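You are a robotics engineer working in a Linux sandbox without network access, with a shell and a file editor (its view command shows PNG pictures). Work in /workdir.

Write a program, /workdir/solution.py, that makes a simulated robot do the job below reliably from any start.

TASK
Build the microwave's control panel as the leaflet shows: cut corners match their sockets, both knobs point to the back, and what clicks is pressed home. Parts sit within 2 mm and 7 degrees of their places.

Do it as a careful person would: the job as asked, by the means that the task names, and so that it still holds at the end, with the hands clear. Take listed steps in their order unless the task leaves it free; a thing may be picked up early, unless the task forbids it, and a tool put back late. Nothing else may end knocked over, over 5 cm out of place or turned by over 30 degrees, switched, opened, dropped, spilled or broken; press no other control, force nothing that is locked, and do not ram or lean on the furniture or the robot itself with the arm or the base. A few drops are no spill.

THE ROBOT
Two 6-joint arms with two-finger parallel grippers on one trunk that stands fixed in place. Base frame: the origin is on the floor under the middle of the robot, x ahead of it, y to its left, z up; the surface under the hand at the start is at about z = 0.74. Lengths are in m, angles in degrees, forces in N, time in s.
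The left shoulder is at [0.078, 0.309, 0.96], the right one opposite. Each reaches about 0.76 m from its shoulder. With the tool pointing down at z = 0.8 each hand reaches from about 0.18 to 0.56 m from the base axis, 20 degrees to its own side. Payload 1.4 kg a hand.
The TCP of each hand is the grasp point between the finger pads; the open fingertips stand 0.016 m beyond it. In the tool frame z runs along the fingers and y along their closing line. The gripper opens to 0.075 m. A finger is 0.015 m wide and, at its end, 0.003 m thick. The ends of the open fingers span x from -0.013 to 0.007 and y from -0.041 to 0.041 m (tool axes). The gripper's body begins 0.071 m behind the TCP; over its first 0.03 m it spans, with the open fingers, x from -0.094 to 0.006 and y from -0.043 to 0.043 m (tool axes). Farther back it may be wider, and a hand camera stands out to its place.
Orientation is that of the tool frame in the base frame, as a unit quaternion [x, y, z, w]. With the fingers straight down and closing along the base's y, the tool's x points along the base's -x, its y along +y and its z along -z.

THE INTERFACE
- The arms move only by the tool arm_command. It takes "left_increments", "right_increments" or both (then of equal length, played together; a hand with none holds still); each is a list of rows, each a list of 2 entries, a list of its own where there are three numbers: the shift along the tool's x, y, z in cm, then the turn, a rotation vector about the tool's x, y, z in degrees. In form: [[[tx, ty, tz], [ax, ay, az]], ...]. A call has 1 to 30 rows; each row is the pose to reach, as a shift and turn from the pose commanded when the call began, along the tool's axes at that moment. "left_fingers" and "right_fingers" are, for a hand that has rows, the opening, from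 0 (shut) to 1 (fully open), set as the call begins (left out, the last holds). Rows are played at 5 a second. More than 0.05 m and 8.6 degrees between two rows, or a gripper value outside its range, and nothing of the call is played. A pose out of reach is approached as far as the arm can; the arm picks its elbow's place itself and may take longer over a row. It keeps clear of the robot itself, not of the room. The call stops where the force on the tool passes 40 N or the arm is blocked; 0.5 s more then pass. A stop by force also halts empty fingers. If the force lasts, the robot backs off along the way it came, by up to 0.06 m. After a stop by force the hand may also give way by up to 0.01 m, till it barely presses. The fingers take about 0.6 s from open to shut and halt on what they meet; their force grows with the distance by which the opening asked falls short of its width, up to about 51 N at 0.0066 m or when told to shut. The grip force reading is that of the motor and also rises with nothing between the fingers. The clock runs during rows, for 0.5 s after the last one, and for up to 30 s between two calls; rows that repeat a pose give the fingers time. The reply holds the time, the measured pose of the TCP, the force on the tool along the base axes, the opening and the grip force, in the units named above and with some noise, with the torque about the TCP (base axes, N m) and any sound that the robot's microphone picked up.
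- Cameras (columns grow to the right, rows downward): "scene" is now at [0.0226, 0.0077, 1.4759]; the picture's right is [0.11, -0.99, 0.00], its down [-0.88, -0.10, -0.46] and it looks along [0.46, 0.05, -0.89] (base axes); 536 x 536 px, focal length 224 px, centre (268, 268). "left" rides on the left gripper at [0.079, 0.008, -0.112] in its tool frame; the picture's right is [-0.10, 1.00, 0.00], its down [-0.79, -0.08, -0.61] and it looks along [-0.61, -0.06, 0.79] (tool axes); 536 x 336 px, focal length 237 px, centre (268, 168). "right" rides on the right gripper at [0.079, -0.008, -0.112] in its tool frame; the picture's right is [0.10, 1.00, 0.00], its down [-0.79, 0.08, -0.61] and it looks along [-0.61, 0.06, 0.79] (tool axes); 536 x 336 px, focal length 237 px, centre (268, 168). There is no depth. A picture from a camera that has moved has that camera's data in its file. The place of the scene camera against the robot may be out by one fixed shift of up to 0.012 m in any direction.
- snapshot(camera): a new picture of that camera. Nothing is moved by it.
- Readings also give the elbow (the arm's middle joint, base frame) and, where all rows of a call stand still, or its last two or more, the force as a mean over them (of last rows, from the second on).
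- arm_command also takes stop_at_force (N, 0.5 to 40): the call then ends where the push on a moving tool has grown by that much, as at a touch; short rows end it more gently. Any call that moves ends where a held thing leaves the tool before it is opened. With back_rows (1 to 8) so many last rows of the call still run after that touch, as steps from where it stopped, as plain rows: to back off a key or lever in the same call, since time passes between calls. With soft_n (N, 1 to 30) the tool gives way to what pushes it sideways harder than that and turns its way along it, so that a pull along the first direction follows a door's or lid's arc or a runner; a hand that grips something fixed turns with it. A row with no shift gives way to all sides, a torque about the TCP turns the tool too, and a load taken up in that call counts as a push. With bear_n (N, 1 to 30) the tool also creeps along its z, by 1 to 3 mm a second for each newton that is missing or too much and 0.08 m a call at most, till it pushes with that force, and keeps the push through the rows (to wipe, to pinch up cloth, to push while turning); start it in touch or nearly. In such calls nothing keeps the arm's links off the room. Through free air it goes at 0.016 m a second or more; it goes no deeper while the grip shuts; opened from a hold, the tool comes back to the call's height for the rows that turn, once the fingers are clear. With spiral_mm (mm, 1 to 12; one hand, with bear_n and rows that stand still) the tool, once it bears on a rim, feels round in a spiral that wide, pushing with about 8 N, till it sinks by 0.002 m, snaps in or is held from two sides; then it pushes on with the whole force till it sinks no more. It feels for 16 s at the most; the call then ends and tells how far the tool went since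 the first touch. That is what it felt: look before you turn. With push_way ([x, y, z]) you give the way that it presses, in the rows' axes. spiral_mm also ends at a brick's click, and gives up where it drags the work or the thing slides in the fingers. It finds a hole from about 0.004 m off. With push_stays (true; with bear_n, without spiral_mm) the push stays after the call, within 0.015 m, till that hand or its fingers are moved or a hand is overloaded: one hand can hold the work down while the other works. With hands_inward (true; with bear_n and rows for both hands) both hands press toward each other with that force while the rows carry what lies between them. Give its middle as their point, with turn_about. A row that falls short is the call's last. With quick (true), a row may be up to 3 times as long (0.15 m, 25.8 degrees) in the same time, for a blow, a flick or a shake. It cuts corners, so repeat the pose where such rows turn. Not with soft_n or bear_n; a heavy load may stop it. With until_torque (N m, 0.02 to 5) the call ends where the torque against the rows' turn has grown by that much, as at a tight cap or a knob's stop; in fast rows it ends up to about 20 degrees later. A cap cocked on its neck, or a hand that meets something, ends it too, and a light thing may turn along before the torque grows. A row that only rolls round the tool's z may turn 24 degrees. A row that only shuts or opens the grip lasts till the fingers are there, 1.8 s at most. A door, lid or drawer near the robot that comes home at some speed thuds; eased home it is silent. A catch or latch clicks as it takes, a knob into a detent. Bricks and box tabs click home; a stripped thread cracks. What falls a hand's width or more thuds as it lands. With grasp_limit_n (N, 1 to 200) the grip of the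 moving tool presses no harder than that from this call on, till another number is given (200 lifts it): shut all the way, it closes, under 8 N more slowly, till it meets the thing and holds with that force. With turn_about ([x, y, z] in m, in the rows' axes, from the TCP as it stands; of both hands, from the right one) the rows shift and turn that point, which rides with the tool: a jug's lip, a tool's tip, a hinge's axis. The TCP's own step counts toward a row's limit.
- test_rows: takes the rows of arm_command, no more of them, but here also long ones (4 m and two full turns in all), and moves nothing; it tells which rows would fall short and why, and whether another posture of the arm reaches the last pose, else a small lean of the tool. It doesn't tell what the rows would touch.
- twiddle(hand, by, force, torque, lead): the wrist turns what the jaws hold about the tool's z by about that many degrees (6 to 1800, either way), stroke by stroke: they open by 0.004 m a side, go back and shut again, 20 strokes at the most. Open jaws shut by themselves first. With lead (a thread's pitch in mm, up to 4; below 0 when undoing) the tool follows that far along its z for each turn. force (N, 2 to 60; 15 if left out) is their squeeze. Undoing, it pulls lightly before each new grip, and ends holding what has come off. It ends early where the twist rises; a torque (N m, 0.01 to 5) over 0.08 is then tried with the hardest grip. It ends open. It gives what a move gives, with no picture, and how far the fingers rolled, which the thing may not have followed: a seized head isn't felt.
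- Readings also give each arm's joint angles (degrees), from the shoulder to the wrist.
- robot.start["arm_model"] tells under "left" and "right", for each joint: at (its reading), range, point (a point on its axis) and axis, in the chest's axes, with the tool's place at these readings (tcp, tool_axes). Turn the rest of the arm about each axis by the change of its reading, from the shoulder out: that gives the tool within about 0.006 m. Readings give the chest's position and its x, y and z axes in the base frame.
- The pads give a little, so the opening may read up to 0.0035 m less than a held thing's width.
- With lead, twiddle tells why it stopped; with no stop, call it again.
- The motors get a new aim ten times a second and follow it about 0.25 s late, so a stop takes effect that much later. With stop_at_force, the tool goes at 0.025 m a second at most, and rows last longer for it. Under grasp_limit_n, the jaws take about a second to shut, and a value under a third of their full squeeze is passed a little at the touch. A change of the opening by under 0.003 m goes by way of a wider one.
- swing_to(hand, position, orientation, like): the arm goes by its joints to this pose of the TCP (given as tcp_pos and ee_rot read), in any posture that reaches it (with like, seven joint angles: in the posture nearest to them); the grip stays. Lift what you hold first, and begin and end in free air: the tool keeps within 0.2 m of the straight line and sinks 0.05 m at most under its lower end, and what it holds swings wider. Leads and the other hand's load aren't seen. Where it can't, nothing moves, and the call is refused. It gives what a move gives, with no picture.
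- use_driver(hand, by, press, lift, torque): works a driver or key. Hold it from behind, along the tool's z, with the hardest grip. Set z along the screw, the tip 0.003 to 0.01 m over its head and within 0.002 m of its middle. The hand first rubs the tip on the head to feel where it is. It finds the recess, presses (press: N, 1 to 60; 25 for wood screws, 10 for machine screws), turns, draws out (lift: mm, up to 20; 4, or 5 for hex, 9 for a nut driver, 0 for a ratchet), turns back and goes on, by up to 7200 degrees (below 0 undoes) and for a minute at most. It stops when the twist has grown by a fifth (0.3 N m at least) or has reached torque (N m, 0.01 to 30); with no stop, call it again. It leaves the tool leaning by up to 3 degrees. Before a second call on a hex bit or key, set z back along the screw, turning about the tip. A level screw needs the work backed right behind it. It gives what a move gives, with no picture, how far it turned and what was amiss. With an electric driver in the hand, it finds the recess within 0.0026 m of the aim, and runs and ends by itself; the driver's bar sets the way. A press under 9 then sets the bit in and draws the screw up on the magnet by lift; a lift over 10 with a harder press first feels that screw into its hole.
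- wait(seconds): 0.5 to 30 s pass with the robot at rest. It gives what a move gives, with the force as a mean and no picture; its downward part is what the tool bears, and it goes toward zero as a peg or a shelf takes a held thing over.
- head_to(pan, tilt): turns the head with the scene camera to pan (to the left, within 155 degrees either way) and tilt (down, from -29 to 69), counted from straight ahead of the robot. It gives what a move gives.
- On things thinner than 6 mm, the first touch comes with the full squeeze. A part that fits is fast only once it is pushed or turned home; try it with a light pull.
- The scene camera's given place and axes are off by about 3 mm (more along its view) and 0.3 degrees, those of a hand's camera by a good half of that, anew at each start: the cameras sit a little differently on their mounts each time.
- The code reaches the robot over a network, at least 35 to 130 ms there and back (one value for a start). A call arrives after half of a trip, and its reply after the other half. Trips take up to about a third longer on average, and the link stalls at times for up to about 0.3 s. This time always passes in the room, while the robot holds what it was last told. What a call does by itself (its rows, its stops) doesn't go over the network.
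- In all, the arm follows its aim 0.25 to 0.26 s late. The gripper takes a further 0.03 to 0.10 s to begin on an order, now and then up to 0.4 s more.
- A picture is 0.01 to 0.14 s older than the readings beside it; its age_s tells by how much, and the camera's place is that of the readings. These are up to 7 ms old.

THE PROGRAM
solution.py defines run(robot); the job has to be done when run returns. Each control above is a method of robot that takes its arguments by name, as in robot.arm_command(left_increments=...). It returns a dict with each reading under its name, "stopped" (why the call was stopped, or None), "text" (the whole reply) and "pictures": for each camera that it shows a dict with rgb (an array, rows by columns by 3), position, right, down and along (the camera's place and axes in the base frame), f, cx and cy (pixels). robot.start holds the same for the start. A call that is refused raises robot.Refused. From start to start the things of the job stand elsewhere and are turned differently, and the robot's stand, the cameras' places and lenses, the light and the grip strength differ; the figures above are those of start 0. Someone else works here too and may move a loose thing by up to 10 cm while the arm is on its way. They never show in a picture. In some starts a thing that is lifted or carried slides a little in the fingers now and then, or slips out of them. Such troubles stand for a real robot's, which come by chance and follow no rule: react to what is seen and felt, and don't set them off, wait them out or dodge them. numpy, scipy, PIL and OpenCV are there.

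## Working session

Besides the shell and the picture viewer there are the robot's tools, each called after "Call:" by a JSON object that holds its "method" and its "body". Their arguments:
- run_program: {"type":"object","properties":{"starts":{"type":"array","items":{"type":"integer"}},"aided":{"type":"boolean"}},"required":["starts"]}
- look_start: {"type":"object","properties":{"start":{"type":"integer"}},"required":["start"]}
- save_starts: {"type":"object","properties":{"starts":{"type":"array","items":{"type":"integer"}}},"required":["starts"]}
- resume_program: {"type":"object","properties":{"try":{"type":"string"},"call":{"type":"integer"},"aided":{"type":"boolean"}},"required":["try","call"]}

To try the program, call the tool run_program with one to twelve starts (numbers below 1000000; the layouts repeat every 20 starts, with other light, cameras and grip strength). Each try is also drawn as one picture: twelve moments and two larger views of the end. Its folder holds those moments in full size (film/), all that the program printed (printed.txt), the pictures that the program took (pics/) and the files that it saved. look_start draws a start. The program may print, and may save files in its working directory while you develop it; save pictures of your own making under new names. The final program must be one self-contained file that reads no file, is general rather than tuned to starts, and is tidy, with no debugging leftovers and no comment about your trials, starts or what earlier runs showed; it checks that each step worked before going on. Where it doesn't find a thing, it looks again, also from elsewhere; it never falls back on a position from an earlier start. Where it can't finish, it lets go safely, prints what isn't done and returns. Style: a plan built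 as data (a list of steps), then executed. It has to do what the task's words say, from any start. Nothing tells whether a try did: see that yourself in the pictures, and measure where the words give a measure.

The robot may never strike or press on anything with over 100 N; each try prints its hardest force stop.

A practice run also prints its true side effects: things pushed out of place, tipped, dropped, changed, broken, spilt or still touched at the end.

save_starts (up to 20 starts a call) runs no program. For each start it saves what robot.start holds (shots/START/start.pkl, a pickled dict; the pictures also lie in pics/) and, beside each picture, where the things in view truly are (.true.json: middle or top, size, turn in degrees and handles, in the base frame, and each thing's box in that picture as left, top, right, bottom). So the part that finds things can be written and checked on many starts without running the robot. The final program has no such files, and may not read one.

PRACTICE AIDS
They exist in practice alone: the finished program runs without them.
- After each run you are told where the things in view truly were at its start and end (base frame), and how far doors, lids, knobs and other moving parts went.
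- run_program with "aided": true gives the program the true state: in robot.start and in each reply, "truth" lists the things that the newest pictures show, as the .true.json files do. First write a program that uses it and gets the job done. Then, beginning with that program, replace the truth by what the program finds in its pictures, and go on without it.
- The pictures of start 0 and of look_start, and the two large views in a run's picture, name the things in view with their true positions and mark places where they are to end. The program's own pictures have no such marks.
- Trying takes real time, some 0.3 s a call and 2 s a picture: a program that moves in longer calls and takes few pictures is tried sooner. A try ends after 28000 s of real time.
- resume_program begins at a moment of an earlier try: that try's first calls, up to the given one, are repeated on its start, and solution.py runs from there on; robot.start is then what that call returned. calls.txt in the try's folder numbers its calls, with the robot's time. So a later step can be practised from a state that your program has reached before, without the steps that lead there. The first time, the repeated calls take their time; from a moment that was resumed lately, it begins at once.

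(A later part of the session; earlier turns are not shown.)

```bash
cd /workdir; awk '/^c509 /,/^c521 /' runs/034_start49/log.txt | cut -c1-330; echo; awk '/^c807 /,/^c847 /' runs/034_start49/log.txt | cut -c1-300
```

```text
c509 v138 PICK start keycap [423.86 82.03] 127.21 right cost 0.25 width 19.80 opening 39.80 pitch 23.00 heading 127.21
c512 v138 anchor right 17 0 0.56 349 [0.30 5.59 6.24 -0.92 0.29 0.27]
c512 v139   recognise start keycap [5.54 -2.78 -0.15 -0.00 -0.01 1.08] 0.84 [0.33]
c512 v139   inspect [422.73 88.12 -0.27] 128.29 0.84 [[keycap [435.00 85.00 751.00] [740.00 762.00] -52.00 0]]
c512 v139   settle [-11.04 -13.61 9.67]
c513 v139 TEXT [stopped in row 9 (right hand): the force on the tool passed its limit at 40 N (the readings are from after the stop); the commanded pose is now the measured one]
c513 v139 PRINT Taking up the start keycap again: the right arm was stopped: stopped in row 9 (right hand): the force on the tool passed its limit at 40 N (the readings are from after the stop); the commanded pose is now the measured one.
c513 v139 TROUBLE the right arm was stopped: stopped in row 9 (right hand): the force on the tool passed its limit at 40 N (the readings are from after the stop); the commanded pose is now the measured one
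c516 v139 NOTE realigned [0.11 0.24 -0.28 0.36 0.04 0.15]
c520 v139 PICK start keycap [422.73 88.12] 128.29 left cost 1.01 width 19.80 opening 39.80 pitch 43.00 heading -51.72
c523 v139 anchor left 23 0 0.77 1012 [-0.31 0.24 -1.10 -0.32 -0.08 -0.09]
c523 v140   recognise start keycap [-5.57 4.57 0.22 -0.04 -0.08 -1.85] 0.84 [0.35]
c523 v140   inspect [422.59 80.91 -0.05] 126.44 0.84 [[keycap [434.00 84.00 751.00] [740.00 762.00] -53.00 0]]
c523 v140   settle [-5.62 6.54 32.20]
c524 v140   settle [-3.64 -2.70 0.87]
c525 v140   settle [-0.91 0.01 -0.59]
c526 v141   track [0.12 -0.57 -0.06 -0.21 -0.33 -0.07] 0.84 z -0.86 tool [-8.60 -1.23 -10.30 -0.04 -0.48 0.26]
c526 v141   settle [-1.30 -0.43 13.46]
c527 v141   settle [0.92 -0.03 -0.05]
c528 v142   track [0.10 -0.52 -0.13 -0.16 -0.06 0.47] 0.82 z -0.99 tool [-0.32 0.39 0.28 0.52 -0.47 0.50]
c529 v142   gripped 18.80 51.40
c530 v143   in hand [0.32 -0.33 -0.01 -0.12 -0.58 0.00] 0.80 opening 18.80
c532 v144   in hand [0.13 0.04 0.11 0.01 -0.11 -0.03] 0.81 opening 18.80
c533 v144 SEAT 89.67 pitch 44.27 heading -90.20 leeway 26.16 tip 11.97
c536 v144 no anchor left 0.43 313
c536 v145   in hand [-0.09 0.01 0.08 0.01 0.30 -0.03] 0.81 opening 18.80
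c536 v145   MISS False [-2.98 2.14 24.83 -0.35 0.71 -0.38] [[keycap [505.00 -117.00 800.00] [789.00 812.00] -90.00 2] [switch [505.00 -118.00 764.00] [756.00 773.00] 90.00 0]]
c536 v145  way [1.00 1.00]
c536 v145   settle [1.65 -7.90 15.53]
c537 v145   settle [-2.32 1.27 -0.84]
c538 v145   settle [-0.23 0.87 0.75]
c539 v145 no anchor left 0.40 282
c539 v146   in hand [-0.18 -0.01 0.12 -0.01 0.54 -0.06] 0.74 opening 18.80
c539 v146   MISS False [2.67 2.23 11.30 -4.35 7.73 -0.17] [[switch [505.00 -118.00 764.00] [756.00 773.00] 90.00 0]]
c540 v146    felt [0.00 0.00 -2.20] [0.91 1.54 4.93 -4.56 7.61 0.07]
c541 v146    felt [-0.71 -0.71 -2.20] [1.29 1.15 5.12 -3.90 7.13 0.09]
c542 v146    felt [-1.27 -1.27 -2.20] [-0.55 1.47 5.25 -3.96 7.12 0.21]
c543 v146    felt [-1.84 -1.84 -2.20] [-0.16 -0.08 5.09 -4.12 7.31 0.06]
c544 v146    felt [0.00 0.00 -2.00] [-5.10 3.32 -0.27 -0.36 0.53 -0.60]
c545 v146 no anchor left 0.42 356
c545 v147   in hand [-0.17 -0.01 0.35 -0.01 0.41 0.04] 0.83 opening 18.80
c545 v147   MISS False [-5.26 3.32 0.08 -0.38 0.94 -0.56] [[keycap [505.00 -118.00 777.00] [765.00 788.00] -90.00 1] [switch [505.00 -118.00 764.00] [756.00 773.00] 90.00 0]]
c547 v147  way [1.00 -1.00]
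c547 v147   settle [-7.74 -9.39 3.20]
c548 v147   settle [-1.72 -0.39 -3.07]
c549 v147   settle [-2.45 1.21 -1.79]
c550 v147   settle [2.35 -2.18 4.96]
c551 v147   settle [-3.28 -2.99 -4.07]
c553 v147 no anchor left 0.35 291
c553 v148   in hand [-0.08 -0.08 -0.29 -0.00 0.40 0.07] 0.70 opening 18.80
c553 v148   MISS False [3.06 -1.40 8.40 4.50 7.66 0.12] [[switch [505.00 -118.00 764.00] [756.00 773.00] 90.00 0]]
c554 v148    felt [0.00 0.00 -2.20] [-0.33 -2.33 5.11 3.29 7.28 -0.31]
c555 v148    felt [-0.71 0.71 -2.20] [1.21 -3.92 4.78 3.62 7.24 0.31]
c556 v148    felt [-1.27 1.27 -2.20] [-0.80 -1.79 5.15 4.07 7.34 0.41]
c557 v148    felt [-1.84 1.84 -2.20] [-3.12 1.55 1.64 3.91 7.45 -0.60]
c558 v148    felt [0.00 0.00 -2.00] [-4.40 3.36 0.02 -0.39 0.35 -0.82]
c559 v148 no anchor left 0.42 318
c559 v149   in hand [-0.07 0.02 0.19 -0.01 0.16 0.03] 0.81 opening 18.80
c559 v149   MISS False [-4.47 3.37 0.21 -0.40 0.51 -0.78] [[keycap [505.00 -118.00 776.00] [765.00 788.00] -90.00 0] [switch [505.00 -118.00 764.00] [756.00 773.00] 90.00 0]]
c559 v149   gauge -12.78
c561 v149  way [-1.00 1.00]
c561 v149   settle [0.39 2.07 -2.09]
c562 v149   settle [-0.28 -0.53 2.32]
c563 v149 no anchor left 0.45 353
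c563 v150   in hand [0.11 0.06 -0.30 0.02 -0.33 -0.08] 0.76 opening 18.80
c563 v150   MISS False [-2.46 2.10 12.47 -4.73 -7.30 -0.12] [[switch [505.00 -118.00 764.00] [756.00 773.00] 90.00 0]]
c564 v150    felt [0.00 0.00 -2.20] [-2.61 1.79 6.57 -4.11 -6.42 -0.42]
c565 v150    felt [0.71 -0.71 -2.20] [0.36 -0.48 6.20 -4.26 -6.74 0.10]
c566 v150    felt [1.27 -1.27 -2.20] [0.42 -0.60 6.31 -4.31 -7.00 0.19]
c567 v150    felt [1.84 -1.84 -2.20] [0.66 -2.39 6.03 -4.72 -7.26 0.25]
c568 v150    felt [0.00 0.00 -2.00] [0.07 -1.26 4.94 0.31 0.77 0.18]
c569 v150 no anchor left 0.43 291
c569 v151   in hand [0.04 -0.01 -0.04 0.01 -0.10 0.04] 0.71 opening 18.80
c569 v151   MISS False [0.11 -1.27 4.89 0.33 0.68 0.23] [[switch [505.00 -118.00 764.00] [756.00 773.00] 90.00 0]]
c569 v151   gauge 1.55
c571 v151  way [1.00 1.00]
c571 v151   settle [6.11 -5.30 3.07]
c572 v151   settle [-0.48 1.55 -0.43]
c573 v151   settle [0.49 0.14 1.06]
c574 v151 no anchor left 0.41 309
c574 v152   in hand [0.10 0.01 -0.07 0.03 -0.23 -0.06] 0.74 opening 18.80
c574 v152   MISS False [2.26 1.57 11.37 -4.15 6.85 -0.07] [[switch [505.00 -118.00 764.00] [756.00 773.00] 90.00 0]]
c575 v152    felt [0.00 0.00 -2.20] [0.73 1.97 3.78 -4.37 7.82 -0.11]
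c576 v152    felt [-0.71 -0.71 -2.20] [-1.62 3.46 3.98 -3.61 7.22 -0.00]
c577 v152    felt [-1.27 -1.27 -2.20] [-0.49 0.66 4.50 -3.87 7.26 0.16]
c578 v152    felt [-1.84 -1.84 -2.20] [-1.29 -0.21 5.04 -3.85 7.56 -0.00]
c579 v152    felt [0.00 0.00 -2.00] [-4.12 1.64 -0.43 -0.47 0.48 -0.52]
c580 v152 no anchor left 0.40 300
c580 v153   in hand [-0.12 0.01 0.41 -0.00 0.35 -0.00] 0.82 opening 18.80
c580 v153   MISS False [-4.24 1.65 -0.02 -0.47 0.83 -0.53] [[keycap [505.00 -118.00 777.00] [765.00 788.00] -90.00 1] [switch [505.00 -118.00 764.00] [756.00 773.00] 90.00 0]]
c580 v153   gauge -13.91
c582 v153 PRINT Taking up the start keycap again: the start keycap does not go in.
c582 v153 TROUBLE the start keycap does not go in
c585 v153 PUT [410.00 -160.00] 150.00
c588 v153 anchor left 24 0 0.58 625 [-0.72 0.31 1.16 -0.33 -0.05 0.47]
c588 v154   in hand [0.18 -0.07 -0.47 -0.00 -0.49 0.01] 0.80 opening 18.80
c589 v154   down [-1.41 0.34 -0.38 0.28 0.41 -0.00]
c595 v154 PICK start keycap [411.05 -161.00] 150.00 right cost 0.01 width 19.80 opening 39.80 pitch 16.00 heading -30.00
c598 v154 anchor right 18 0 0.77 810 [0.80 -0.38 -0.15 -0.38 -0.24 0.13]
c598 v155   recognise start keycap [0.76 -1.79 -0.05 -0.01 -0.00 -0.58] 0.85 [0.28]
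c598 v155   inspect [411.29 -159.07 -0.05] 149.42 0.85 [[keycap [425.00 -156.00 751.00] [740.00 762.00] -30.00 0]]
c598 v155   settle [-0.49 -1.88 32.12]
c599 v155   settle [-0.02 -0.29 -0.04]
c600 v156   track [0.05 0.31 -0.12 -0.20 -0.12 0.01] 0.84 z -0.01 tool [-3.79 -0.06 -13.53 -0.33 -0.39 -0.05]
c600 v156   settle [0.18 -0.05 14.08]
c601 v156   settle [-1.25 1.63 -0.63]
c602 v156   settle [-1.07 -0.73 -0.56]
c603 v157   track [0.06 0.59 -0.22 0.03 -0.15 0.01] 0.85 z -0.23 tool [0.81 -0.67 0.17 0.01 -0.30 0.20]
c604 v157   gripped 19.10 52.20
c605 v158   in hand [-0.28 0.14 0.02 0.10 -0.49 0.08] 0.85 opening 19.10
c607 v159   in hand [-0.03 -0.01 -0.08 0.02 -0.29 0.01] 0.83 opening 19.10
c608 v159 SEAT -90.33 pitch 17.10 heading 89.54 leeway 41.74 tip 11.91
c611 v159 anchor right 19 0 0.69 466 [-0.15 -0.10 0.79 0.04 -0.12 -0.02]
c611 v160   in hand [-0.27 0.01 -0.21 0.06 1.20 -0.06] 0.81 opening 19.00
c611 v160   MISS True [0.89 1.26 20.40 0.21 1.26 -0.27] [[switch [505.00 -118.00 764.00] [756.00 773.00] 90.00 0]]
c611 v160  way [1.00 -1.00]
c611 v160   settle [5.29 4.00 10.84]
c612 v160   settle [-0.49 0.50 -1.27]
c613 v160 anchor right 20 0 0.70 518 [-0.56 -0.57 0.62 0.10 -0.13 -0.02]
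c613 v161   in hand [-0.22 -0.00 0.05 0.04 0.81 -0.03] 0.70 opening 19.00
c613 v161   MISS True [0.96 -2.10 9.53 4.09 7.76 -0.15] [[keycap [502.00 -123.00 787.00] [774.00 800.00] 90.00 9] [switch [505.00 -118.00 764.00] [756.00 773.00] 90.00 0]]
c614 v161    felt [0.00 0.00 -2.20] [2.99 -1.05 4.33 4.52 7.34 0.05]
c615 v161    felt [-0.71 0.71 -2.20] [2.18 -0.95 4.85 3.78 7.07 -0.41]
c616 v161    felt [-1.27 1.27 -2.20] [2.39 -0.56 4.58 3.86 6.86 -0.62]
c617 v161    felt [-1.84 1.84 -2.20] [1.83 -0.43 4.47 3.99 6.97 -0.23]
c618 v161    felt [0.00 0.00 -2.00] [-1.14 3.24 2.54 0.63 0.55 -0.12]
c619 v161 anchor right 20 0 0.65 438 [-0.24 -1.04 -0.95 0.18 -0.01 0.01]
c619 v162   in hand [-0.27 0.00 0.14 0.04 0.89 -0.03] 0.77 opening 19.00
c619 v162   MISS True [-0.56 3.70 3.95 0.73 1.32 -0.18] [[switch [505.00 -118.00 764.00] [756.00 773.00] 90.00 0]]
c619 v162   gauge -0.65
c621 v162  way [1.00 1.00]
c621 v162   settle [-2.11 4.20 -1.46]
c622 v162   settle [0.45 0.27 0.50]
c623 v162 anchor right 20 0 0.69 523 [-0.60 -0.98 0.18 0.08 -0.04 -0.07]
c623 v163   in hand [-0.13 -0.00 -0.02 0.05 0.51 -0.04] 0.74 opening 19.00
c623 v163   MISS True [0.90 2.46 9.89 -4.12 7.72 0.03] [[switch [505.00 -118.00 764.00] [756.00 773.00] 90.00 0]]
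c624 v163    felt [0.00 0.00 -2.20] [1.60 5.29 2.99 -3.58 7.31 0.31]
c625 v163    felt [-0.71 -0.71 -2.20] [0.95 2.64 2.58 -3.94 7.13 -0.03]
c626 v163    felt [-1.27 -1.27 -2.20] [-0.25 1.95 2.82 -4.22 7.19 -0.33]
c627 v163    felt [-1.84 -1.84 -2.20] [-2.75 0.96 4.67 -3.68 7.56 -0.12]
c628 v163    felt [0.00 0.00 -2.00] [-3.75 -0.14 -1.06 -0.09 0.45 0.12]
c629 v163 anchor right 20 0 0.67 409 [0.94 -0.70 -0.20 0.09 -0.03 0.12]
c629 v164   in hand [-0.16 -0.01 -0.02 0.01 0.59 -0.02] 0.77 opening 19.00
c629 v164   MISS True [-2.31 -0.45 -1.08 -0.12 1.03 -0.07] [[keycap [505.00 -118.00 777.00] [765.00 788.00] 90.00 1] [switch [505.00 -118.00 764.00] [756.00 773.00] 90.00 0]]
c633 v164 anchor right 20 0 0.69 627 [1.22 -1.61 0.15 0.29 -0.18 0.17]
c633 v165   AFTER start keycap 1 [-0.29 -0.52 1.30 -1.28 2.12 0.02] 0.74 0.74 [[keycap [505.00 -118.00 777.00] [766.00 788.00] 90.00 0] [switch [505.00 -118.00 764.00] [756.00 773.00] 90.00 0]]
c633 v165 CHECKPOINT
c634 v165 PICK stop keycap [378.40 -271.24] 144.40 right cost 0.01 width 19.80 opening 39.80 pitch 16.00 heading -35.62
c637 v165 anchor right 20 0 0.48 444 [0.51 -0.24 0.09 -0.05 -0.17 -0.02]
c637 v166   recognise stop keycap [-1.18 3.72 0.03 0.02 -0.04 -2.58] 0.87 [0.32]
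c637 v166   inspect [377.20 -274.95 -0.02] 141.82 0.87 [[keycap [391.00 -269.00 751.00] [740.00 762.00] -37.00 0]]
c637 v166   settle [0.48 2.47 31.07]
c638 v166   settle [-0.56 -0.50 -1.38]
c639 v167   track [0.29 -0.33 -0.16 0.10 -0.25 -0.17] 0.86 z -0.06 tool [-3.32 -1.17 -12.30 -0.12 -0.24 -0.03]
c639 v167   settle [-0.55 -0.95 12.79]
c640 v167   settle [-1.18 0.21 -0.03]
c641 v168   track [0.32 -0.43 -0.31 0.00 -0.11 -0.04] 0.85 z -0.37 tool [0.93 -1.06 -0.50 -0.01 -0.26 0.14]
c642 v168   gripped 19.00 51.70
c643 v169   in hand [0.20 0.14 -0.13 0.08 -0.49 0.01] 0.86 opening 19.00
c645 v170   in hand [0.00 -0.01 -0.06 0.04 -0.30 0.02] 0.85 opening 19.00
c646 v170 SEAT -90.33 pitch 17.48 heading 89.60 leeway 41.05 tip 11.82
c649 v170 anchor right 21 0 0.66 364 [0.55 -0.30 0.46 -0.02 -0.03 0.11]
c649 v171   in hand [-0.25 0.01 -0.31 0.03 1.19 -0.01] 0.83 opening 19.00
c649 v171   MISS True [-0.46 2.67 23.90 0.49 1.32 -0.05] [[switch [505.00 -94.00 764.00] [756.00 773.00] -90.00 0]]
c649 v171  way [1.00 -1.00]
c649 v171   settle [6.56 5.32 14.29]
c650 v171   settle [-1.38 0.75 -1.61]
c651 v171   settle [-1.37 -0.98 -1.68]
c652 v171   settle [0.10 0.72 1.29]
c653 v171 anchor right 22 0 0.68 409 [-0.60 -0.97 0.70 0.19 0.05 -0.06]
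c653 v172   in hand [-0.21 -0.01 0.07 0.03 0.82 -0.01] 0.82 opening 18.80
c653 v172   MISS True [-0.24 -1.11 12.08 4.49 8.28 0.30] [[keycap [503.00 -98.00 790.00] [777.00 803.00] 91.00 9] [switch [505.00 -94.00 764.00] [756.00 773.00] -90.00 0]]
c653 v172   settle [0.84 1.66 1.50]
c654 v172   settle [0.43 0.21 0.51]
c655 v172 anchor right 22 0 0.67 422 [0.31 -0.85 0.52 0.12 0.06 0.05]
c655 v173   in hand [-0.11 -0.02 -0.02 0.01 0.51 -0.01] 0.76 opening 18.80
c655 v173   MISS True [2.52 -1.80 10.70 4.13 7.78 0.05] [[keycap [502.00 -100.00 789.00] [776.00 801.00] 91.00 8] [switch [505.00 -94.00 764.00] [756.00 773.00] -90.00 0]]
c656 v173    felt [0.00 0.00 -2.20] [1.92 -3.31 2.15 4.36 7.04 -0.02]
c657 v173    felt [-0.71 0.71 -2.20] [0.69 -2.25 2.52 3.98 6.86 -0.08]
c658 v173    felt [-1.27 1.27 -2.20] [-0.25 2.39 2.99 4.40 7.35 -0.25]
c659 v173    felt [-1.84 1.84 -2.20] [-3.19 1.02 2.05 4.45 7.08 0.14]
c660 v173    felt [0.00 0.00 -2.00] [-2.49 -0.06 -2.95 -0.07 -0.04 -0.04]
c661 v173 anchor right 22 0 0.68 278 [0.63 -0.66 -0.75 0.09 0.16 0.03]
c661 v174   in hand [-0.14 -0.06 0.07 -0.01 0.55 -0.00] 0.80 opening 18.80
c661 v174   MISS True [-1.89 -0.39 -1.79 -0.09 0.41 0.01] [[keycap [505.00 -94.00 777.00] [765.00 788.00] 90.00 1] [switch [505.00 -94.00 764.00] [756.00 773.00] -90.00 0]]
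c665 v174 anchor right 22 0 0.68 477 [-0.70 -1.00 1.04 0.17 -0.17 -0.00]
c665 v175   AFTER stop keycap 1 [-0.20 -0.11 0.77 0.73 0.80 -0.69] 0.82 0.82 [[keycap [505.00 -94.00 777.00] [766.00 788.00] 90.00 0] [switch [505.00 -94.00 764.00] [756.00 773.00] -90.00 0]]
c665 v175 CHECKPOINT
c669 v175 anchor right 22 0 0.77 1144 [0.45 -1.47 -0.66 -0.11 -0.09 -0.08]
c673 v176 anchor right 22 0 0.75 790 [1.14 -0.78 1.11 -0.09 -0.17 -0.02]
c673 v177   AFTER timer 2 [-0.10 0.29 0.18 0.11 0.57 0.17] 0.78 0.78 [[ timer [505.00 -34.00 774.00] [756.00 791.00] -90.00 0]]
c677 v177 anchor right 22 0 0.78 1080 [0.02 -1.37 -0.07 0.12 -0.24 -0.04]
c681 v178 anchor right 22 0 0.76 563 [0.54 -0.59 0.79 0.04 -0.12 0.06]
c681 v179   AFTER selector 2 [-0.17 -0.04 0.54 0.47 0.07 0.29] 0.79 0.79 [[lector [505.00 24.00 774.00] [756.00 791.00] -90.00 0]]
c685 v179 anchor right 22 0 0.78 681 [-0.03 0.57 -1.22 -0.16 0.04 -0.05]
c689 v180 anchor right 22 0 0.76 841 [-0.14 -0.65 1.46 0.03 -0.22 -0.07]
c689 v181   AFTER door plunger 2 [-0.50 0.00 1.22 0.44 0.76 0.29] 0.83 0.83 [[lunger [505.00 -146.00 772.00] [756.00 787.00] 90.00 0]]
c690 v181 anchor right 22 0 0.77 841 [-0.14 -0.60 1.46 0.03 -0.20 -0.07]
c690 v182   AFTER start keycap 1 [-0.41 0.04 1.71 0.79 2.82 -0.43] 0.84 0.84 [[keycap [505.00 -118.00 777.00] [766.00 788.00] 90.00 0] [switch [505.00 -118.00 764.00] [756.00 773.00] 90.00 0]]
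c691 v182 anchor right 22 0 0.77 840 [-0.14 -0.58 1.51 0.04 -0.20 -0.07]
c691 v183   AFTER stop keycap 1 [-0.12 0.28 1.16 0.87 2.57 0.02] 0.82 0.82 [[keycap [505.00 -94.00 777.00] [766.00 788.00] 90.00 0] [switch [505.00 -94.00 764.00] [756.00 773.00] -90.00 0]]
< truncated lines 202-295 >
...22]
c782 v207   settle [-1.00 0.85 -5.55]
c783 v207   settle [-1.57 -0.29 -2.18]
c784 v207   settle [-1.05 -0.18 -1.85]
c785 v207   settle [0.52 -0.57 0.80]
c786 v208   track [0.05 0.29 -0.21 0.07 0.08 -0.41] 0.80 z 0.75 tool [-0.74 -0.19 -0.76 0.01 -0.35 -0.51]
c787 v208   gripped 26.40 51.40
c788 v209   in hand [0.74 -0.25 -0.49 -0.44 -0.78 0.32] 0.84 opening 26.40
c790 v210   in hand [0.26 -0.08 0.05 -0.33 -0.69 0.11] 0.84 opening 26.40
c791 v210 SEAT -90.33 pitch 25.00 heading 59.54 leeway 41.04 tip 5.55
c794 v210 anchor right 25 0 0.76 477 [1.25 -0.54 0.52 0.38 -0.35 -0.40]
c794 v211   in hand [0.23 -0.10 0.13 -0.49 -0.87 1.20] 0.85 opening 26.40
c794 v211   MISS True [-0.52 0.56 27.98 0.58 -0.48 1.53] [[lector [505.00 24.00 774.00] [756.00 791.00] -90.00 0] [l knob [505.00 23.00 819.00] [809.00 829.00] -91.00 2]]
c794 v211  way [0.71 -0.71]
c794 v211   settle [5.08 5.00 14.11]
c795 v211   settle [-1.60 -1.30 -0.78]
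c796 v211   settle [-0.52 -0.59 -0.99]
c797 v211 anchor right 25 0 0.79 502 [0.23 -1.28 0.81 0.51 -0.26 -0.11]
c797 v212   in hand [0.10 0.03 0.20 0.01 -0.09 -0.61] 0.84 opening 26.40
c797 v212   MISS True [1.36 -0.53 15.04 8.85 8.67 -1.13] [[lector [505.00 24.00 774.00] [756.00 791.00] -90.00 0] [l knob [503.00 20.00 805.00] [791.00 819.00] -92.00 15]]
c798 v212    felt [0.00 0.00 -2.20] [0.91 -2.60 6.99 8.66 8.98 0.26]
c799 v212    felt [-0.71 0.71 -2.20] [0.40 -0.29 7.65 8.68 8.53 -0.02]
c800 v212    felt [-1.27 1.27 -2.20] [-3.17 1.28 5.13 9.09 8.66 0.40]
c801 v212    felt [-1.84 1.84 -2.20] [-1.58 2.19 4.92 9.16 8.66 0.35]
c802 v212 TEXT [heard: snap]
c802 v212    felt [0.00 0.00 -2.00] [-1.14 -0.06 -1.25 0.19 0.13 -0.04]
c806 v212 anchor right 25 0 0.76 491 [-0.15 -0.50 1.16 0.38 -0.54 -0.46]
c806 v213   AFTER small knob 1 [0.08 0.24 0.11 -1.78 -4.65 0.57] 0.84 0.84 [[lector [505.00 24.00 774.00] [756.00 791.00] -90.00 0] [l knob [505.00 24.00 790.00] [782.00 799.00] -91.00 0]]
c806 v213 CHECKPOINT
c807 v213 PICK large knob [774.04 -254.64] -65.89 right cost 4.68 width 38 opening 58.00 pitch 55.00 heading 4.05
c810 v214   inspect [773.92 -251.77 1.80] -66.46 0.85 [[e knob [783.00 -246.00 749.00] [740.00 758.00] -65.00 0]]
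c810 v214   settle [0.74 -2.04 30.67]
c811 v214   settle [4.09 -1.79 4.89]
c812 v214   settle [-1.83 -1.11 -6.41]
c813 v214   settle [7.24 0.72 17.80]
c814 v214   settle [-5.85 -1.00 -13.42]
c816 v215   track [-0.40 -0.56 0.79 -0.08 -0.01 -1.79] 0.84 z 2.58 tool [-14.22 -0.76 -8.23 -1.53 -0.11 -1.05]
c816 v215   settle [1.45 -0.68 16.38]
c817 v215   settle [-1.66 -0.45 -1.98]
c818 v215   settle [0.33 -0.29 -0.06]
c819 v216   track [0.61 1.22 -1.24 -0.15 0.04 -12.43] 0.75 z 1.35 tool [-0.57 -4.55 -1.13 -10.09 -0.24 -7.00]
c819 v216   settle [-1.36 -4.34 1.18]
c820 v216   settle [-0.23 0.24 1.93]
c821 v216   settle [2.78 1.87 3.51]
c822 v216   settle [-0.34 1.40 0.44]
c823 v217   track [-0.83 1.12 -0.24 0.07 -0.05 -11.48] 0.72 z 1.10 tool [0.04 -4.02 -1.20 -9.92 -0.05 -6.20]
c823 v217   settle [-2.40 -3.30 0.68]
c823 v217 PRINT Taking up the large knob again: the right arm does not reach there.
c823 v217 TROUBLE the right arm does not reach there
c826 v217 PICK large knob [773.92 -251.77] -66.46 right cost 4.73 width 38 opening 58.00 pitch 55.00 heading 3.56
c829 v218   inspect [778.37 -251.71 2.86] -65.80 0.84 [[e knob [783.00 -246.00 749.00] [740.00 758.00] -65.00 0]]
c829 v218   settle [-4.28 1.36 29.45]
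c830 v218   settle [-1.70 -1.15 -8.54]
c831 v218   settle [-0.78 0.97 4.75]
c832 v218   settle [-5.91 -1.32 -10.10]
c833 v218   settle [-12.56 -1.72 -23.62]
c835 v219   track [-0.51 -0.95 1.58 0.20 0.01 1.02] 0.70 z 4.44 tool [10.93 1.22 -7.37 0.80 3.41 0.36]
c835 v219   settle [-12.42 0.10 -4.80]
c836 v219   settle [1.52 0.37 2.50]
c837 v219   settle [-0.14 -1.70 -0.17]
c838 v220   track [0.68 0.42 -1.79 -0.19 0.11 -5.69] 0.56 z 2.65 tool [-0.88 -2.71 -1.54 -4.62 0.18 -3.40]
c838 v220   settle [-0.76 -2.72 1.62]
c839 v220 TEXT [stopped in row 9 (right hand): the force on the tool passed its limit at 40 N (the readings are from after the stop); the commanded pose is now the measured one]
c839 v220 PRINT Taking up the large knob again: the right arm was stopped: stopped in row 9 (right hand): the force on the tool passed its limit at 40 N (the readings are from after the stop); the commanded pose is now the measured one.
c839 v220 TROUBLE the right arm was stopped: stopped in row 9 (right hand): the force on the tool passed its limit at 40 N (the readings are from after the stop); the commanded pose is now the measured one
c842 v220 NOTE realigned [0.05 -0.39 0.78 -0.40 -0.17 -0.12]
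c843 v220 PICK large knob [778.37 -251.71] -65.80 right cost 5.05 width 38 opening 58.00 pitch 55.00 heading 14.32
c846 v221   inspect [789.15 -237.87 2.81] -83.32 0.24 [[e knob [783.00 -246.00 749.00] [740.00 758.00] -65.00 0]]
c846 v221 PRINT Taking up the large knob again: the large knob is not where it was.
c846 v221 TROUBLE the large knob is not where it was
c864 v224 anchor left 25 0 0.60 947 [-0.89 1.64 0.71 -0.04 -0.24 -0.07]
c864 v225 gone fuse [707.67 228.11]
c876 v228 anchor left 25 0 0.76 1115 [2.23 0.33 -0.88 0.15 0.22 -0.26]
c879 v229 anchor left 25 0 0.64 623 [-0.68 -0.10 0.22 -0.40 0.12 -0.11]
c888 v232 anchor left 25 0 0.75 702 [0.58 0.23 -0.69 0.32 -0.07 0.15]
c914 v240 anchor right 25 0 0.80 849 [1.03 0.32 -0.30 0.22 0.06 -0.16]
c917 v241 anchor right 25 0 0.77 280 [-0.55 -0.48 0.06 0.02 -0.17 0.09]
c926 v244 anchor right 25 0 0.81 713 [-0.94 -0.10 1.77 -0.44 -0.03 -0.39]
c929 v246   saw large knob [773.13 -254.92] -67.34 382.97 [0.82]
c930 v246 PICK large knob [773.13 -254.92] -67.34 right cost 4.13 width 38 opening 58.00 pitch 52.00 heading 2.59
c933 v247   inspect [769.16 -260.72 0.35] -109.20 0.02 [[e knob [783.00 -246.00 749.00] [740.00 758.00] -65.00 0]]
c933 v247 PRINT Taking up the large knob again: the large knob is not where it was.
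c933 v247 TROUBLE the large knob is not where it was
c951 v251 anchor left 25 0 0.78 1001 [0.92 0.65 0.33 0.17 0.36 -0.17]
c954 v252 anchor left 25 0 0.63 171 [-1.14 0.54 -0.73 -0.18 -0.36 -0.02]
c960 v254 anchor left 25 1 0.74 324 [-2.30 -2.40 -1.09 0.42 -0.32 -0.04]
c963 v255 anchor left 25 0 0.82 718 [0.13 -0.29 -0.33 0.56 -0.03 0.22]
c980 v260 anchor right 25 0 0.73 354 [-0.32 1.27 0.75 -0.15 0.03 -0.10]
c986 v263   saw large knob [768.98 -253.48] -65.00 489.01 [0.85]
c987 v263 PICK large knob [768.98 -253.48] -65.00 right cost 3.84 width 38 opening 58.00 pitch 52.00 heading 5.04
c990 v264   inspect [762.02 -252.44 -0.13] 98.99 0.34 [[e knob [783.00 -246.00 749.00] [740.00 758.00] -65.00 0]]
c990 v264 PRINT Taking up the large knob again: the large knob is not where it was.
c990 v264 TROUBLE the large knob is not where it was
c1008 v268 anchor left 25 0 0.74 653 [1.47 -0.45 0.53 0.41 0.26 -0.56]
c1011 v269 anchor left 25 0 0.65 537 [0.27 -0.73 -0.04 -0.05 -0.10 -0.15]
c1020 v272 anchor left 25 0 0.85 381 [0.24 -0.19 2.06 0.77 0.01 0.22]
c1046 v280 anchor right 25 0 0.83 338 [0.60 0.11 0.78 0.19 0.07 -0.06]
c1049 v281 anchor right 25 0 0.74 891 [-1.82 -0.08 0.54 0.44 0.05 0.20]
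c1052 v282 anchor right 25 0 0.74 943 [-1.58 -0.29 -0.09 -0.15 -0.04 0.14]
c1055 v283 anchor right 25 0 0.76 199 [-2.56 1.54 -0.79 -0.21 -0.36 0.10]
c1058 v284 anchor right 25 0 0.81 677 [0.16 -0.35 0.36 -0.52 0.02 -0.30]
c1061 v285 anchor right 25 0 0.85 160 [-0.20 -0.22 0.53 0.12 0.11 -0.08]
c1061 v286   saw large knob [772.74 -255.27] -61.62 506.19 [0.85]
c1062 v286 PICK large knob [772.74 -255.27] -61.62 right cost 4.16 width 38 opening 58.00 pitch 52.00 heading 8.36
c1065 v287   inspect [784.46 -244.90 -0.00] 44.70 0.01 [[e knob [783.00 -246.00 749.00] [740.00 758.00] -65.00 0]]
c1065 v287 PRINT Taking up the large knob again: the large knob is not where it was.
c1065 v287 TROUBLE the large knob is not where it was
c1083 v291 anchor left 25 0 0.82 862 [3.26 0.15 -1.34 0.27 0.18 -0.34]
c1083 v292   saw large knob [771.72 -254.36] -64.50 507.19 [0.69]
c1087 v292 PICK large knob [771.72 -254.36] -64.50 right cost 4.03 width 38 opening 58.00 pitch 52.00 heading 5.37
c1090 v293   inspect [772.82 -255.54 0.00] 86.81 0.02 [[e knob [783.00 -246.00 749.00] [740.00 758.00] -65.00 0]]
c1090 v293 PRINT Taking up the large knob again: the large knob is not where it was.
c1090 v293 TROUBLE the large knob is not where it was
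c1090 v293 PRINT Giving up: the large knob could not be fitted.
c1092 v293 PRINT Not done: the large knob is not fitted.

c807 v213 PICK large knob [774.04 -254.64] -65.89 right cost 4.68 width 38 opening 58.00 pitch 55.00 heading 4.05
c810 v214   inspect [773.92 -251.77 1.80] -66.46 0.85 [[e knob [783.00 -246.00 749.00] [740.00 758.00] -65.00 0]]
c810 v214   settle [0.74 -2.04 30.67]
c811 v214   settle [4.09 -1.79 4.89]
c812 v214   settle [-1.83 -1.11 -6.41]
c813 v214   settle [7.24 0.72 17.80]
c814 v214   settle [-5.85 -1.00 -13.42]
c816 v215   track [-0.40 -0.56 0.79 -0.08 -0.01 -1.79] 0.84 z 2.58 tool [-14.22 -0.76 -8.23 -1.53 -0.11 -1.05]
c816 v215   settle [1.45 -0.68 16.38]
c817 v215   settle [-1.66 -0.45 -1.98]
c818 v215   settle [0.33 -0.29 -0.06]
c819 v216   track [0.61 1.22 -1.24 -0.15 0.04 -12.43] 0.75 z 1.35 tool [-0.57 -4.55 -1.13 -10.09 -0.24 -7.00]
c819 v216   settle [-1.36 -4.34 1.18]
c820 v216   settle [-0.23 0.24 1.93]
c821 v216   settle [2.78 1.87 3.51]
c822 v216   settle [-0.34 1.40 0.44]
c823 v217   track [-0.83 1.12 -0.24 0.07 -0.05 -11.48] 0.72 z 1.10 tool [0.04 -4.02 -1.20 -9.92 -0.05 -6.20]
c823 v217   settle [-2.40 -3.30 0.68]
c823 v217 PRINT Taking up the large knob again: the right arm does not reach there.
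c823 v217 TROUBLE the right arm does not reach there
c826 v217 PICK large knob [773.92 -251.77] -66.46 right cost 4.73 width 38 opening 58.00 pitch 55.00 heading 3.56
c829 v218   inspect [778.37 -251.71 2.86] -65.80 0.84 [[e knob [783.00 -246.00 749.00] [740.00 758.00] -65.00 0]]
c829 v218   settle [-4.28 1.36 29.45]
c830 v218   settle [-1.70 -1.15 -8.54]
c831 v218   settle [-0.78 0.97 4.75]
c832 v218   settle [-5.91 -1.32 -10.10]
c833 v218   settle [-12.56 -1.72 -23.62]
c835 v219   track [-0.51 -0.95 1.58 0.20 0.01 1.02] 0.70 z 4.44 tool [10.93 1.22 -7.37 0.80 3.41 0.36]
c835 v219   settle [-12.42 0.10 -4.80]
c836 v219   settle [1.52 0.37 2.50]
c837 v219   settle [-0.14 -1.70 -0.17]
c838 v220   track [0.68 0.42 -1.79 -0.19 0.11 -5.69] 0.56 z 2.65 tool [-0.88 -2.71 -1.54 -4.62 0.18 -3.40]
c838 v220   settle [-0.76 -2.72 1.62]
c839 v220 TEXT [stopped in row 9 (right hand): the force on the tool passed its limit at 40 N (the readings are from after the stop); the commanded pose is now the measured one]
c839 v220 PRINT Taking up the large knob again: the right arm was stopped: stopped in row 9 (right hand): the force on the tool passed its limit at 40 N (the readings are from after the stop); the commanded pose is now the measured one.
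c839 v220 TROUBLE the right arm was stopped: stopped in row 9 (right hand): the force on the tool passed its limit at 40 N (the readings are from after the stop); the commanded pose is now the measured one
c842 v220 NOTE realigned [0.05 -0.39 0.78 -0.40 -0.17 -0.12]
c843 v220 PICK large knob [778.37 -251.71] -65.80 right cost 5.05 width 38 opening 58.00 pitch 55.00 heading 14.32
c846 v221   inspect [789.15 -237.87 2.81] -83.32 0.24 [[e knob [783.00 -246.00 749.00] [740.00 758.00] -65.00 0]]
c846 v221 PRINT Taking up the large knob again: the large knob is not where it was.
c846 v221 TROUBLE the large knob is not where it was
c864 v224 anchor left 25 0 0.60 947 [-0.89 1.64 0.71 -0.04 -0.24 -0.07]
c864 v225 gone fuse [707.67 228.11]
c876 v228 anchor left 25 0 0.76 1115 [2.23 0.33 -0.88 0.15 0.22 -0.26]
c879 v229 anchor left 25 0 0.64 623 [-0.68 -0.10 0.22 -0.40 0.12 -0.11]
c888 v232 anchor left 25 0 0.75 702 [0.58 0.23 -0.69 0.32 -0.07 0.15]
c914 v240 anchor right 25 0 0.80 849 [1.03 0.32 -0.30 0.22 0.06 -0.16]
c917 v241 anchor right 25 0 0.77 280 [-0.55 -0.48 0.06 0.02 -0.17 0.09]
c926 v244 anchor right 25 0 0.81 713 [-0.94 -0.10 1.77 -0.44 -0.03 -0.39]
c929 v246   saw large knob [773.13 -254.92] -67.34 382.97 [0.82]
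c930 v246 PICK large knob [773.13 -254.92] -67.34 right cost 4.13 width 38 opening 58.00 pitch 52.00 heading 2.59
c933 v247   inspect [769.16 -260.72 0.35] -109.20 0.02 [[e knob [783.00 -246.00 749.00] [740.00 758.00] -65.00 0]]
c933 v247 PRINT Taking up the large knob again: the large knob is not where it was.
c933 v247 TROUBLE the large knob is not where it was
c951 v251 anchor left 25 0 0.78 1001 [0.92 0.65 0.33 0.17 0.36 -0.17]
c954 v252 anchor left 25 0 0.63 171 [-1.14 0.54 -0.73 -0.18 -0.36 -0.02]
c960 v254 anchor left 25 1 0.74 324 [-2.30 -2.40 -1.09 0.42 -0.32 -0.04]
c963 v255 anchor left 25 0 0.82 718 [0.13 -0.29 -0.33 0.56 -0.03 0.22]
c980 v260 anchor right 25 0 0.73 354 [-0.32 1.27 0.75 -0.15 0.03 -0.10]
c986 v263   saw large knob [768.98 -253.48] -65.00 489.01 [0.85]
c987 v263 PICK large knob [768.98 -253.48] -65.00 right cost 3.84 width 38 opening 58.00 pitch 52.00 heading 5.04
c990 v264   inspect [762.02 -252.44 -0.13] 98.99 0.34 [[e knob [783.00 -246.00 749.00] [740.00 758.00] -65.00 0]]
c990 v264 PRINT Taking up the large knob again: the large knob is not where it was.
c990 v264 TROUBLE the large knob is not where it was
c1008 v268 anchor left 25 0 0.74 653 [1.47 -0.45 0.53 0.41 0.26 -0.56]
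c1011 v269 anchor left 25 0 0.65 537 [0.27 -0.73 -0.04 -0.05 -0.10 -0.15]
c1020 v272 anchor left 25 0 0.85 381 [0.24 -0.19 2.06 0.77 0.01 0.22]
c1046 v280 anchor right 25 0 0.83 338 [0.60 0.11 0.78 0.19 0.07 -0.06]
c1049 v281 anchor right 25 0 0.74 891 [-1.82 -0.08 0.54 0.44 0.05 0.20]
c1052 v282 anchor right 25 0 0.74 943 [-1.58 -0.29 -0.09 -0.15 -0.04 0.14]
c1055 v283 anchor right 25 0 0.76 199 [-2.56 1.54 -0.79 -0.21 -0.36 0.10]
c1058 v284 anchor right 25 0 0.81 677 [0.16 -0.35 0.36 -0.52 0.02 -0.30]
c1061 v285 anchor right 25 0 0.85 160 [-0.20 -0.22 0.53 0.12 0.11 -0.08]
c1061 v286   saw large knob [772.74 -255.27] -61.62 506.19 [0.85]
c1062 v286 PICK large knob [772.74 -255.27] -61.62 right cost 4.16 width 38 opening 58.00 pitch 52.00 heading 8.36
c1065 v287   inspect [784.46 -244.90 -0.00] 44.70 0.01 [[e knob [783.00 -246.00 749.00] [740.00 758.00] -65.00 0]]
c1065 v287 PRINT Taking up the large knob again: the large knob is not where it was.
c1065 v287 TROUBLE the large knob is not where it was
c1083 v291 anchor left 25 0 0.82 862 [3.26 0.15 -1.34 0.27 0.18 -0.34]
c1083 v292   saw large knob [771.72 -254.36] -64.50 507.19 [0.69]
c1087 v292 PICK large knob [771.72 -254.36] -64.50 right cost 4.03 width 38 opening 58.00 pitch 52.00 heading 5.37
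c1090 v293   inspect [772.82 -255.54 0.00] 86.81 0.02 [[e knob [783.00 -246.00 749.00] [740.00 758.00] -65.00 0]]
c1090 v293 PRINT Taking up the large knob again: the large knob is not where it was.
c1090 v293 TROUBLE the large knob is not where it was
c1090 v293 PRINT Giving up: the large knob could not be fitted.
c1092 v293 PRINT Not done: the large knob is not fitted.
```

```bash
cd /workdir; awk '/^c282 /,/^c328 /' runs/034_start59/log.txt | cut -c1-250
```

```text
c282 v74 PICK display module [770.54 284.79] 111.68 left cost 6.02 width 50 opening 70.00 pitch 57.00 heading 21.67
c285 v75   recognise display module [0.20 -5.90 0.64 -0.08 0.02 0.25] 0.65 [0.27 0.66 0.26]
c285 v75   inspect [775.95 287.16 0.91] 111.92 0.65 [[module [764.00 272.00 749.00] [740.00 758.00] 111.00 0]]
c285 v75   settle [-3.34 -2.59 32.90]
c285 v75 PRINT Taking up the display module again: the left arm does not reach there.
c285 v75 TROUBLE the left arm does not reach there
c286 v75 PICK display module [775.95 287.16] 111.92 left cost 6.68 width 50 opening 73.00 pitch 55.00 heading 11.91
c289 v76   recognise display module [-2.20 3.23 1.48 -0.20 0.16 -0.59] 0.71 [0.30 0.74 0.29]
c289 v76   inspect [771.36 283.11 3.36] -70.75 0.74 [[module [764.00 272.00 749.00] [740.00 758.00] 111.00 0]]
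c289 v76 PRINT Taking up the display module again: the display module lies another way round.
c289 v76 TROUBLE the display module lies another way round
c290 v76 PICK display module [771.36 283.11] -70.75 left cost 5.34 width 50 opening 70.00 pitch 55.00 heading 19.77
c293 v77   recognise display module [-0.18 -2.22 0.73 0.17 0.06 2.25] 0.75 [0.24 0.76 0.26]
c293 v77   inspect [769.20 282.55 4.07] -68.50 0.75 [[module [764.00 272.00 749.00] [740.00 758.00] 111.00 0]]
c293 v77   settle [0.39 1.35 24.09]
c294 v77   settle [-0.78 0.81 3.18]
c295 v78   track [0.08 0.02 0.11 0.30 0.23 0.75] 0.79 z 4.18 tool [-14.38 1.29 -9.75 0.87 1.12 0.68]
c295 v78   settle [-0.91 1.10 17.07]
c295 v78 PRINT Taking up the display module again: the left arm does not reach there.
c295 v78 TROUBLE the left arm does not reach there
c296 v78 PICK display module [769.20 282.55] -68.50 left cost 5.52 width 50 opening 73.00 pitch 52.00 heading 11.76
c299 v79   recognise display module [-1.65 -0.81 -0.09 0.17 0.07 -0.75] 0.74 [0.24 0.76 0.25]
c299 v79   inspect [768.15 283.86 3.80] 111.46 0.76 [[module [764.00 272.00 749.00] [740.00 758.00] 111.00 0]]
c299 v79 PRINT Taking up the display module again: the display module lies another way round.
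c299 v79 TROUBLE the display module lies another way round
c300 v79 PICK display module [768.15 283.86] 111.46 left cost 5.44 width 50 opening 73.00 pitch 52.00 heading 11.36
c303 v80   recognise display module [-1.62 0.01 0.40 0.01 -0.01 -0.19] 0.76 [0.26 0.73 0.26]
c303 v80   inspect [768.73 282.35 4.20] 111.26 0.76 [[module [764.00 272.00 749.00] [740.00 758.00] 111.00 0]]
c303 v80   settle [-3.79 1.59 24.61]
c304 v80   settle [1.00 -1.80 1.97]
c305 v81   track [-0.41 0.14 -0.09 -0.57 -0.06 -1.95] 0.79 z 4.11 tool [-14.07 -1.94 -8.81 -1.38 1.21 -1.40]
c305 v81   settle [1.09 -1.97 16.06]
c306 v81   settle [-2.92 -1.25 -3.86]
c307 v81   settle [-1.76 -0.36 -3.82]
c308 v81   settle [-1.78 -0.31 -3.53]
c309 v81   settle [2.26 -0.68 4.60]
c311 v82   track [-0.02 -1.15 -0.66 0.29 0.05 -0.97] 0.83 z 3.48 tool [3.84 2.20 0.32 -1.00 1.51 -0.74]
c311 v82   settle [-2.76 1.75 -3.64]
c312 v82   settle [-1.41 -0.09 -1.82]
c313 v82   settle [-0.80 0.82 -1.64]
c314 v82   settle [-1.60 -1.21 -3.55]
c315 v82   settle [0.78 -1.10 7.03]
c317 v83   track [-0.53 -0.19 0.19 0.05 0.01 -0.66] 0.82 z 3.67 tool [4.09 0.29 1.81 -0.35 1.24 -0.29]
c317 v83   settle [-1.44 0.04 -4.73]
c318 v83   settle [-0.91 -0.23 -1.96]
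c319 v83   settle [-0.70 0.84 -0.97]
c320 v84   track [0.21 -0.30 0.17 0.15 0.06 -0.70] 0.84 z 3.85 tool [0.95 0.48 0.12 -0.29 1.36 -0.52]
c321 v84   gripped 0.00 38.50
c321 v84 PRINT Taking up the display module again: the fingers missed the display module.
c321 v84 TROUBLE the fingers missed the display module
c324 v84 PICK display module [768.73 282.35] 111.26 left cost 6.02 width 50 opening 73.00 pitch 52.00 heading 11.15
c327 v85   recognise display module [-13.43 -10.96 -0.09 0.01 -0.03 -10.78] 0.16 [0.11 0.17 0.11]
c327 v85   inspect [783.81 273.80 4.31] 100.49 0.16 []
c327 v85 PRINT Taking up the display module again: the display module is not where it was.
c327 v85 TROUBLE the display module is not where it was
c337 v86 anchor right 12 0 0.79 602 [0.41 0.74 -0.97 -0.34 -0.00 0.15]
c337 v87   saw fascia [654.12 -53.66] -92.93 296.35 [0.65]
c337 v87   saw door plunger [760.14 -321.46] 117.93 332.86 [0.83 0.21]
c337 v87   saw microswitch [646.84 -365.38] 22.85 263.66 [0.62]
c341 v87 anchor right 12 0 0.67 1619 [-0.57 1.74 2.05 -0.42 0.04 0.27]
c341 v88 gone fuse [686.01 -200.69]
c341 v88   saw fascia [653.51 -53.34] -92.94 360.02 [0.66]
c341 v88   saw door plunger [756.63 -318.89] 118.70 252.62 [0.12 0.67 0.19]
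c345 v88 anchor right 12 0 0.81 158 [0.07 -0.28 -0.12 0.06 -0.16 0.03]
c345 v89   saw fascia [654.64 -54.72] -93.19 194.63 [0.66]
c345 v89   saw door plunger [765.26 -330.66] 119.44 393.46 [0.79 0.24]
c345 v89   saw microswitch [648.87 -372.12] 22.82 360.45 [0.75]
c353 v91   saw microswitch [402.07 102.74] 102.62 554.85 [0.51]
c359 v92 anchor left 18 0 0.75 1748 [-0.22 -0.98 2.51 -0.04 -0.28 -0.22]
c359 v93   saw fascia [653.59 -54.81] -93.01 420.10 [0.78]
c362 v93 anchor left 19 0 0.83 597 [-0.80 1.15 -0.05 -0.09 -0.29 -0.26]
c371 v96 anchor left 20 0 0.82 1835 [-1.50 -0.65 -0.52 0.05 0.21 0.06]
c371 v97   saw fascia [654.12 -54.95] -93.02 406.00 [0.72]
c388 v102   saw microswitch [638.26 -370.31] 20.10 546.80 [0.72]
c391 v103   saw microswitch [645.68 -368.38] 26.67 357.43 [0.60]
c394 v104   saw microswitch [646.22 -367.28] 23.62 383.17 [0.71]
c397 v104 anchor right 12 0 0.68 1670 [-0.54 1.44 1.80 0.17 -0.12 0.09]
c397 v105   saw fascia [653.77 -53.86] -92.98 326.97 [0.77]
c397 v105   saw microswitch [458.57 -131.56] -5.61 318.79 [0.70]
c397 v105   saw bezel [429.18 -189.36] 134.03 327.22 [0.30 0.79]
c400 v105 anchor right 13 0 0.80 1068 [0.10 -1.40 1.48 0.10 -0.05 0.15]
c400 v106   saw microswitch [458.85 -131.53] 172.10 327.07 [0.68]
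c403 v107   saw microswitch [452.48 -131.87] 176.00 474.83 [0.80]
c406 v107 anchor right 14 0 0.48 91 [1.76 1.36 1.27 0.03 0.37 -0.56]
c409 v108 anchor right 15 0 0.79 1074 [-0.26 1.07 -0.79 -0.13 -0.20 -0.06]
c409 v109   saw fascia [654.15 -53.74] -92.86 374.22 [0.70]
c412 v110 gone microswitch [638.26 -370.31]
c412 v110   saw fascia [653.74 -56.10] -93.00 296.30 [0.63]
c412 v110   saw door plunger [760.53 -325.37] 120.35 415.11 [0.82 0.36]
c412 v110   saw microswitch [647.35 -368.82] 22.19 365.94 [0.63]
c415 v110 anchor right 16 0 0.80 177 [-0.32 1.10 0.50 -0.36 0.02 0.17]
c415 v111   saw fascia [654.64 -53.96] -92.97 321.24 [0.66]
c415 v111   saw door plunger [759.82 -321.49] 122.01 425.64 [0.81 0.37]
c415 v111   saw microswitch [647.54 -364.81] 23.28 368.73 [0.62]
c418 v112   saw door plunger [760.17 -324.73] 117.72 345.10 [0.75 0.26]
c418 v112   saw microswitch [648.16 -369.48] 23.58 274.08 [0.70]
c421 v113   saw fascia [649.09 -58.06] -92.65 602.77 [0.58]
c421 v113   saw microswitch [643.91 -367.29] 21.43 529.48 [0.65]
c421 v113   saw microswitch [455.53 -135.13] 171.95 465.11 [0.70]
c421 v113 PRINT Taking up the display module again: the display module is nowhere to be seen.
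c421 v113 TROUBLE the display module is nowhere to be seen
c421 v113 PRINT Giving up: the display module could not be fitted.
c423 v113 PRINT Not done: the display module is not fitted; the timer is not fitted; the selector is not fitted; the microswitch is not fitted; the microswitch is not fitted; the door plunger is not fitted; the start keycap is not fitted; the stop ke
```

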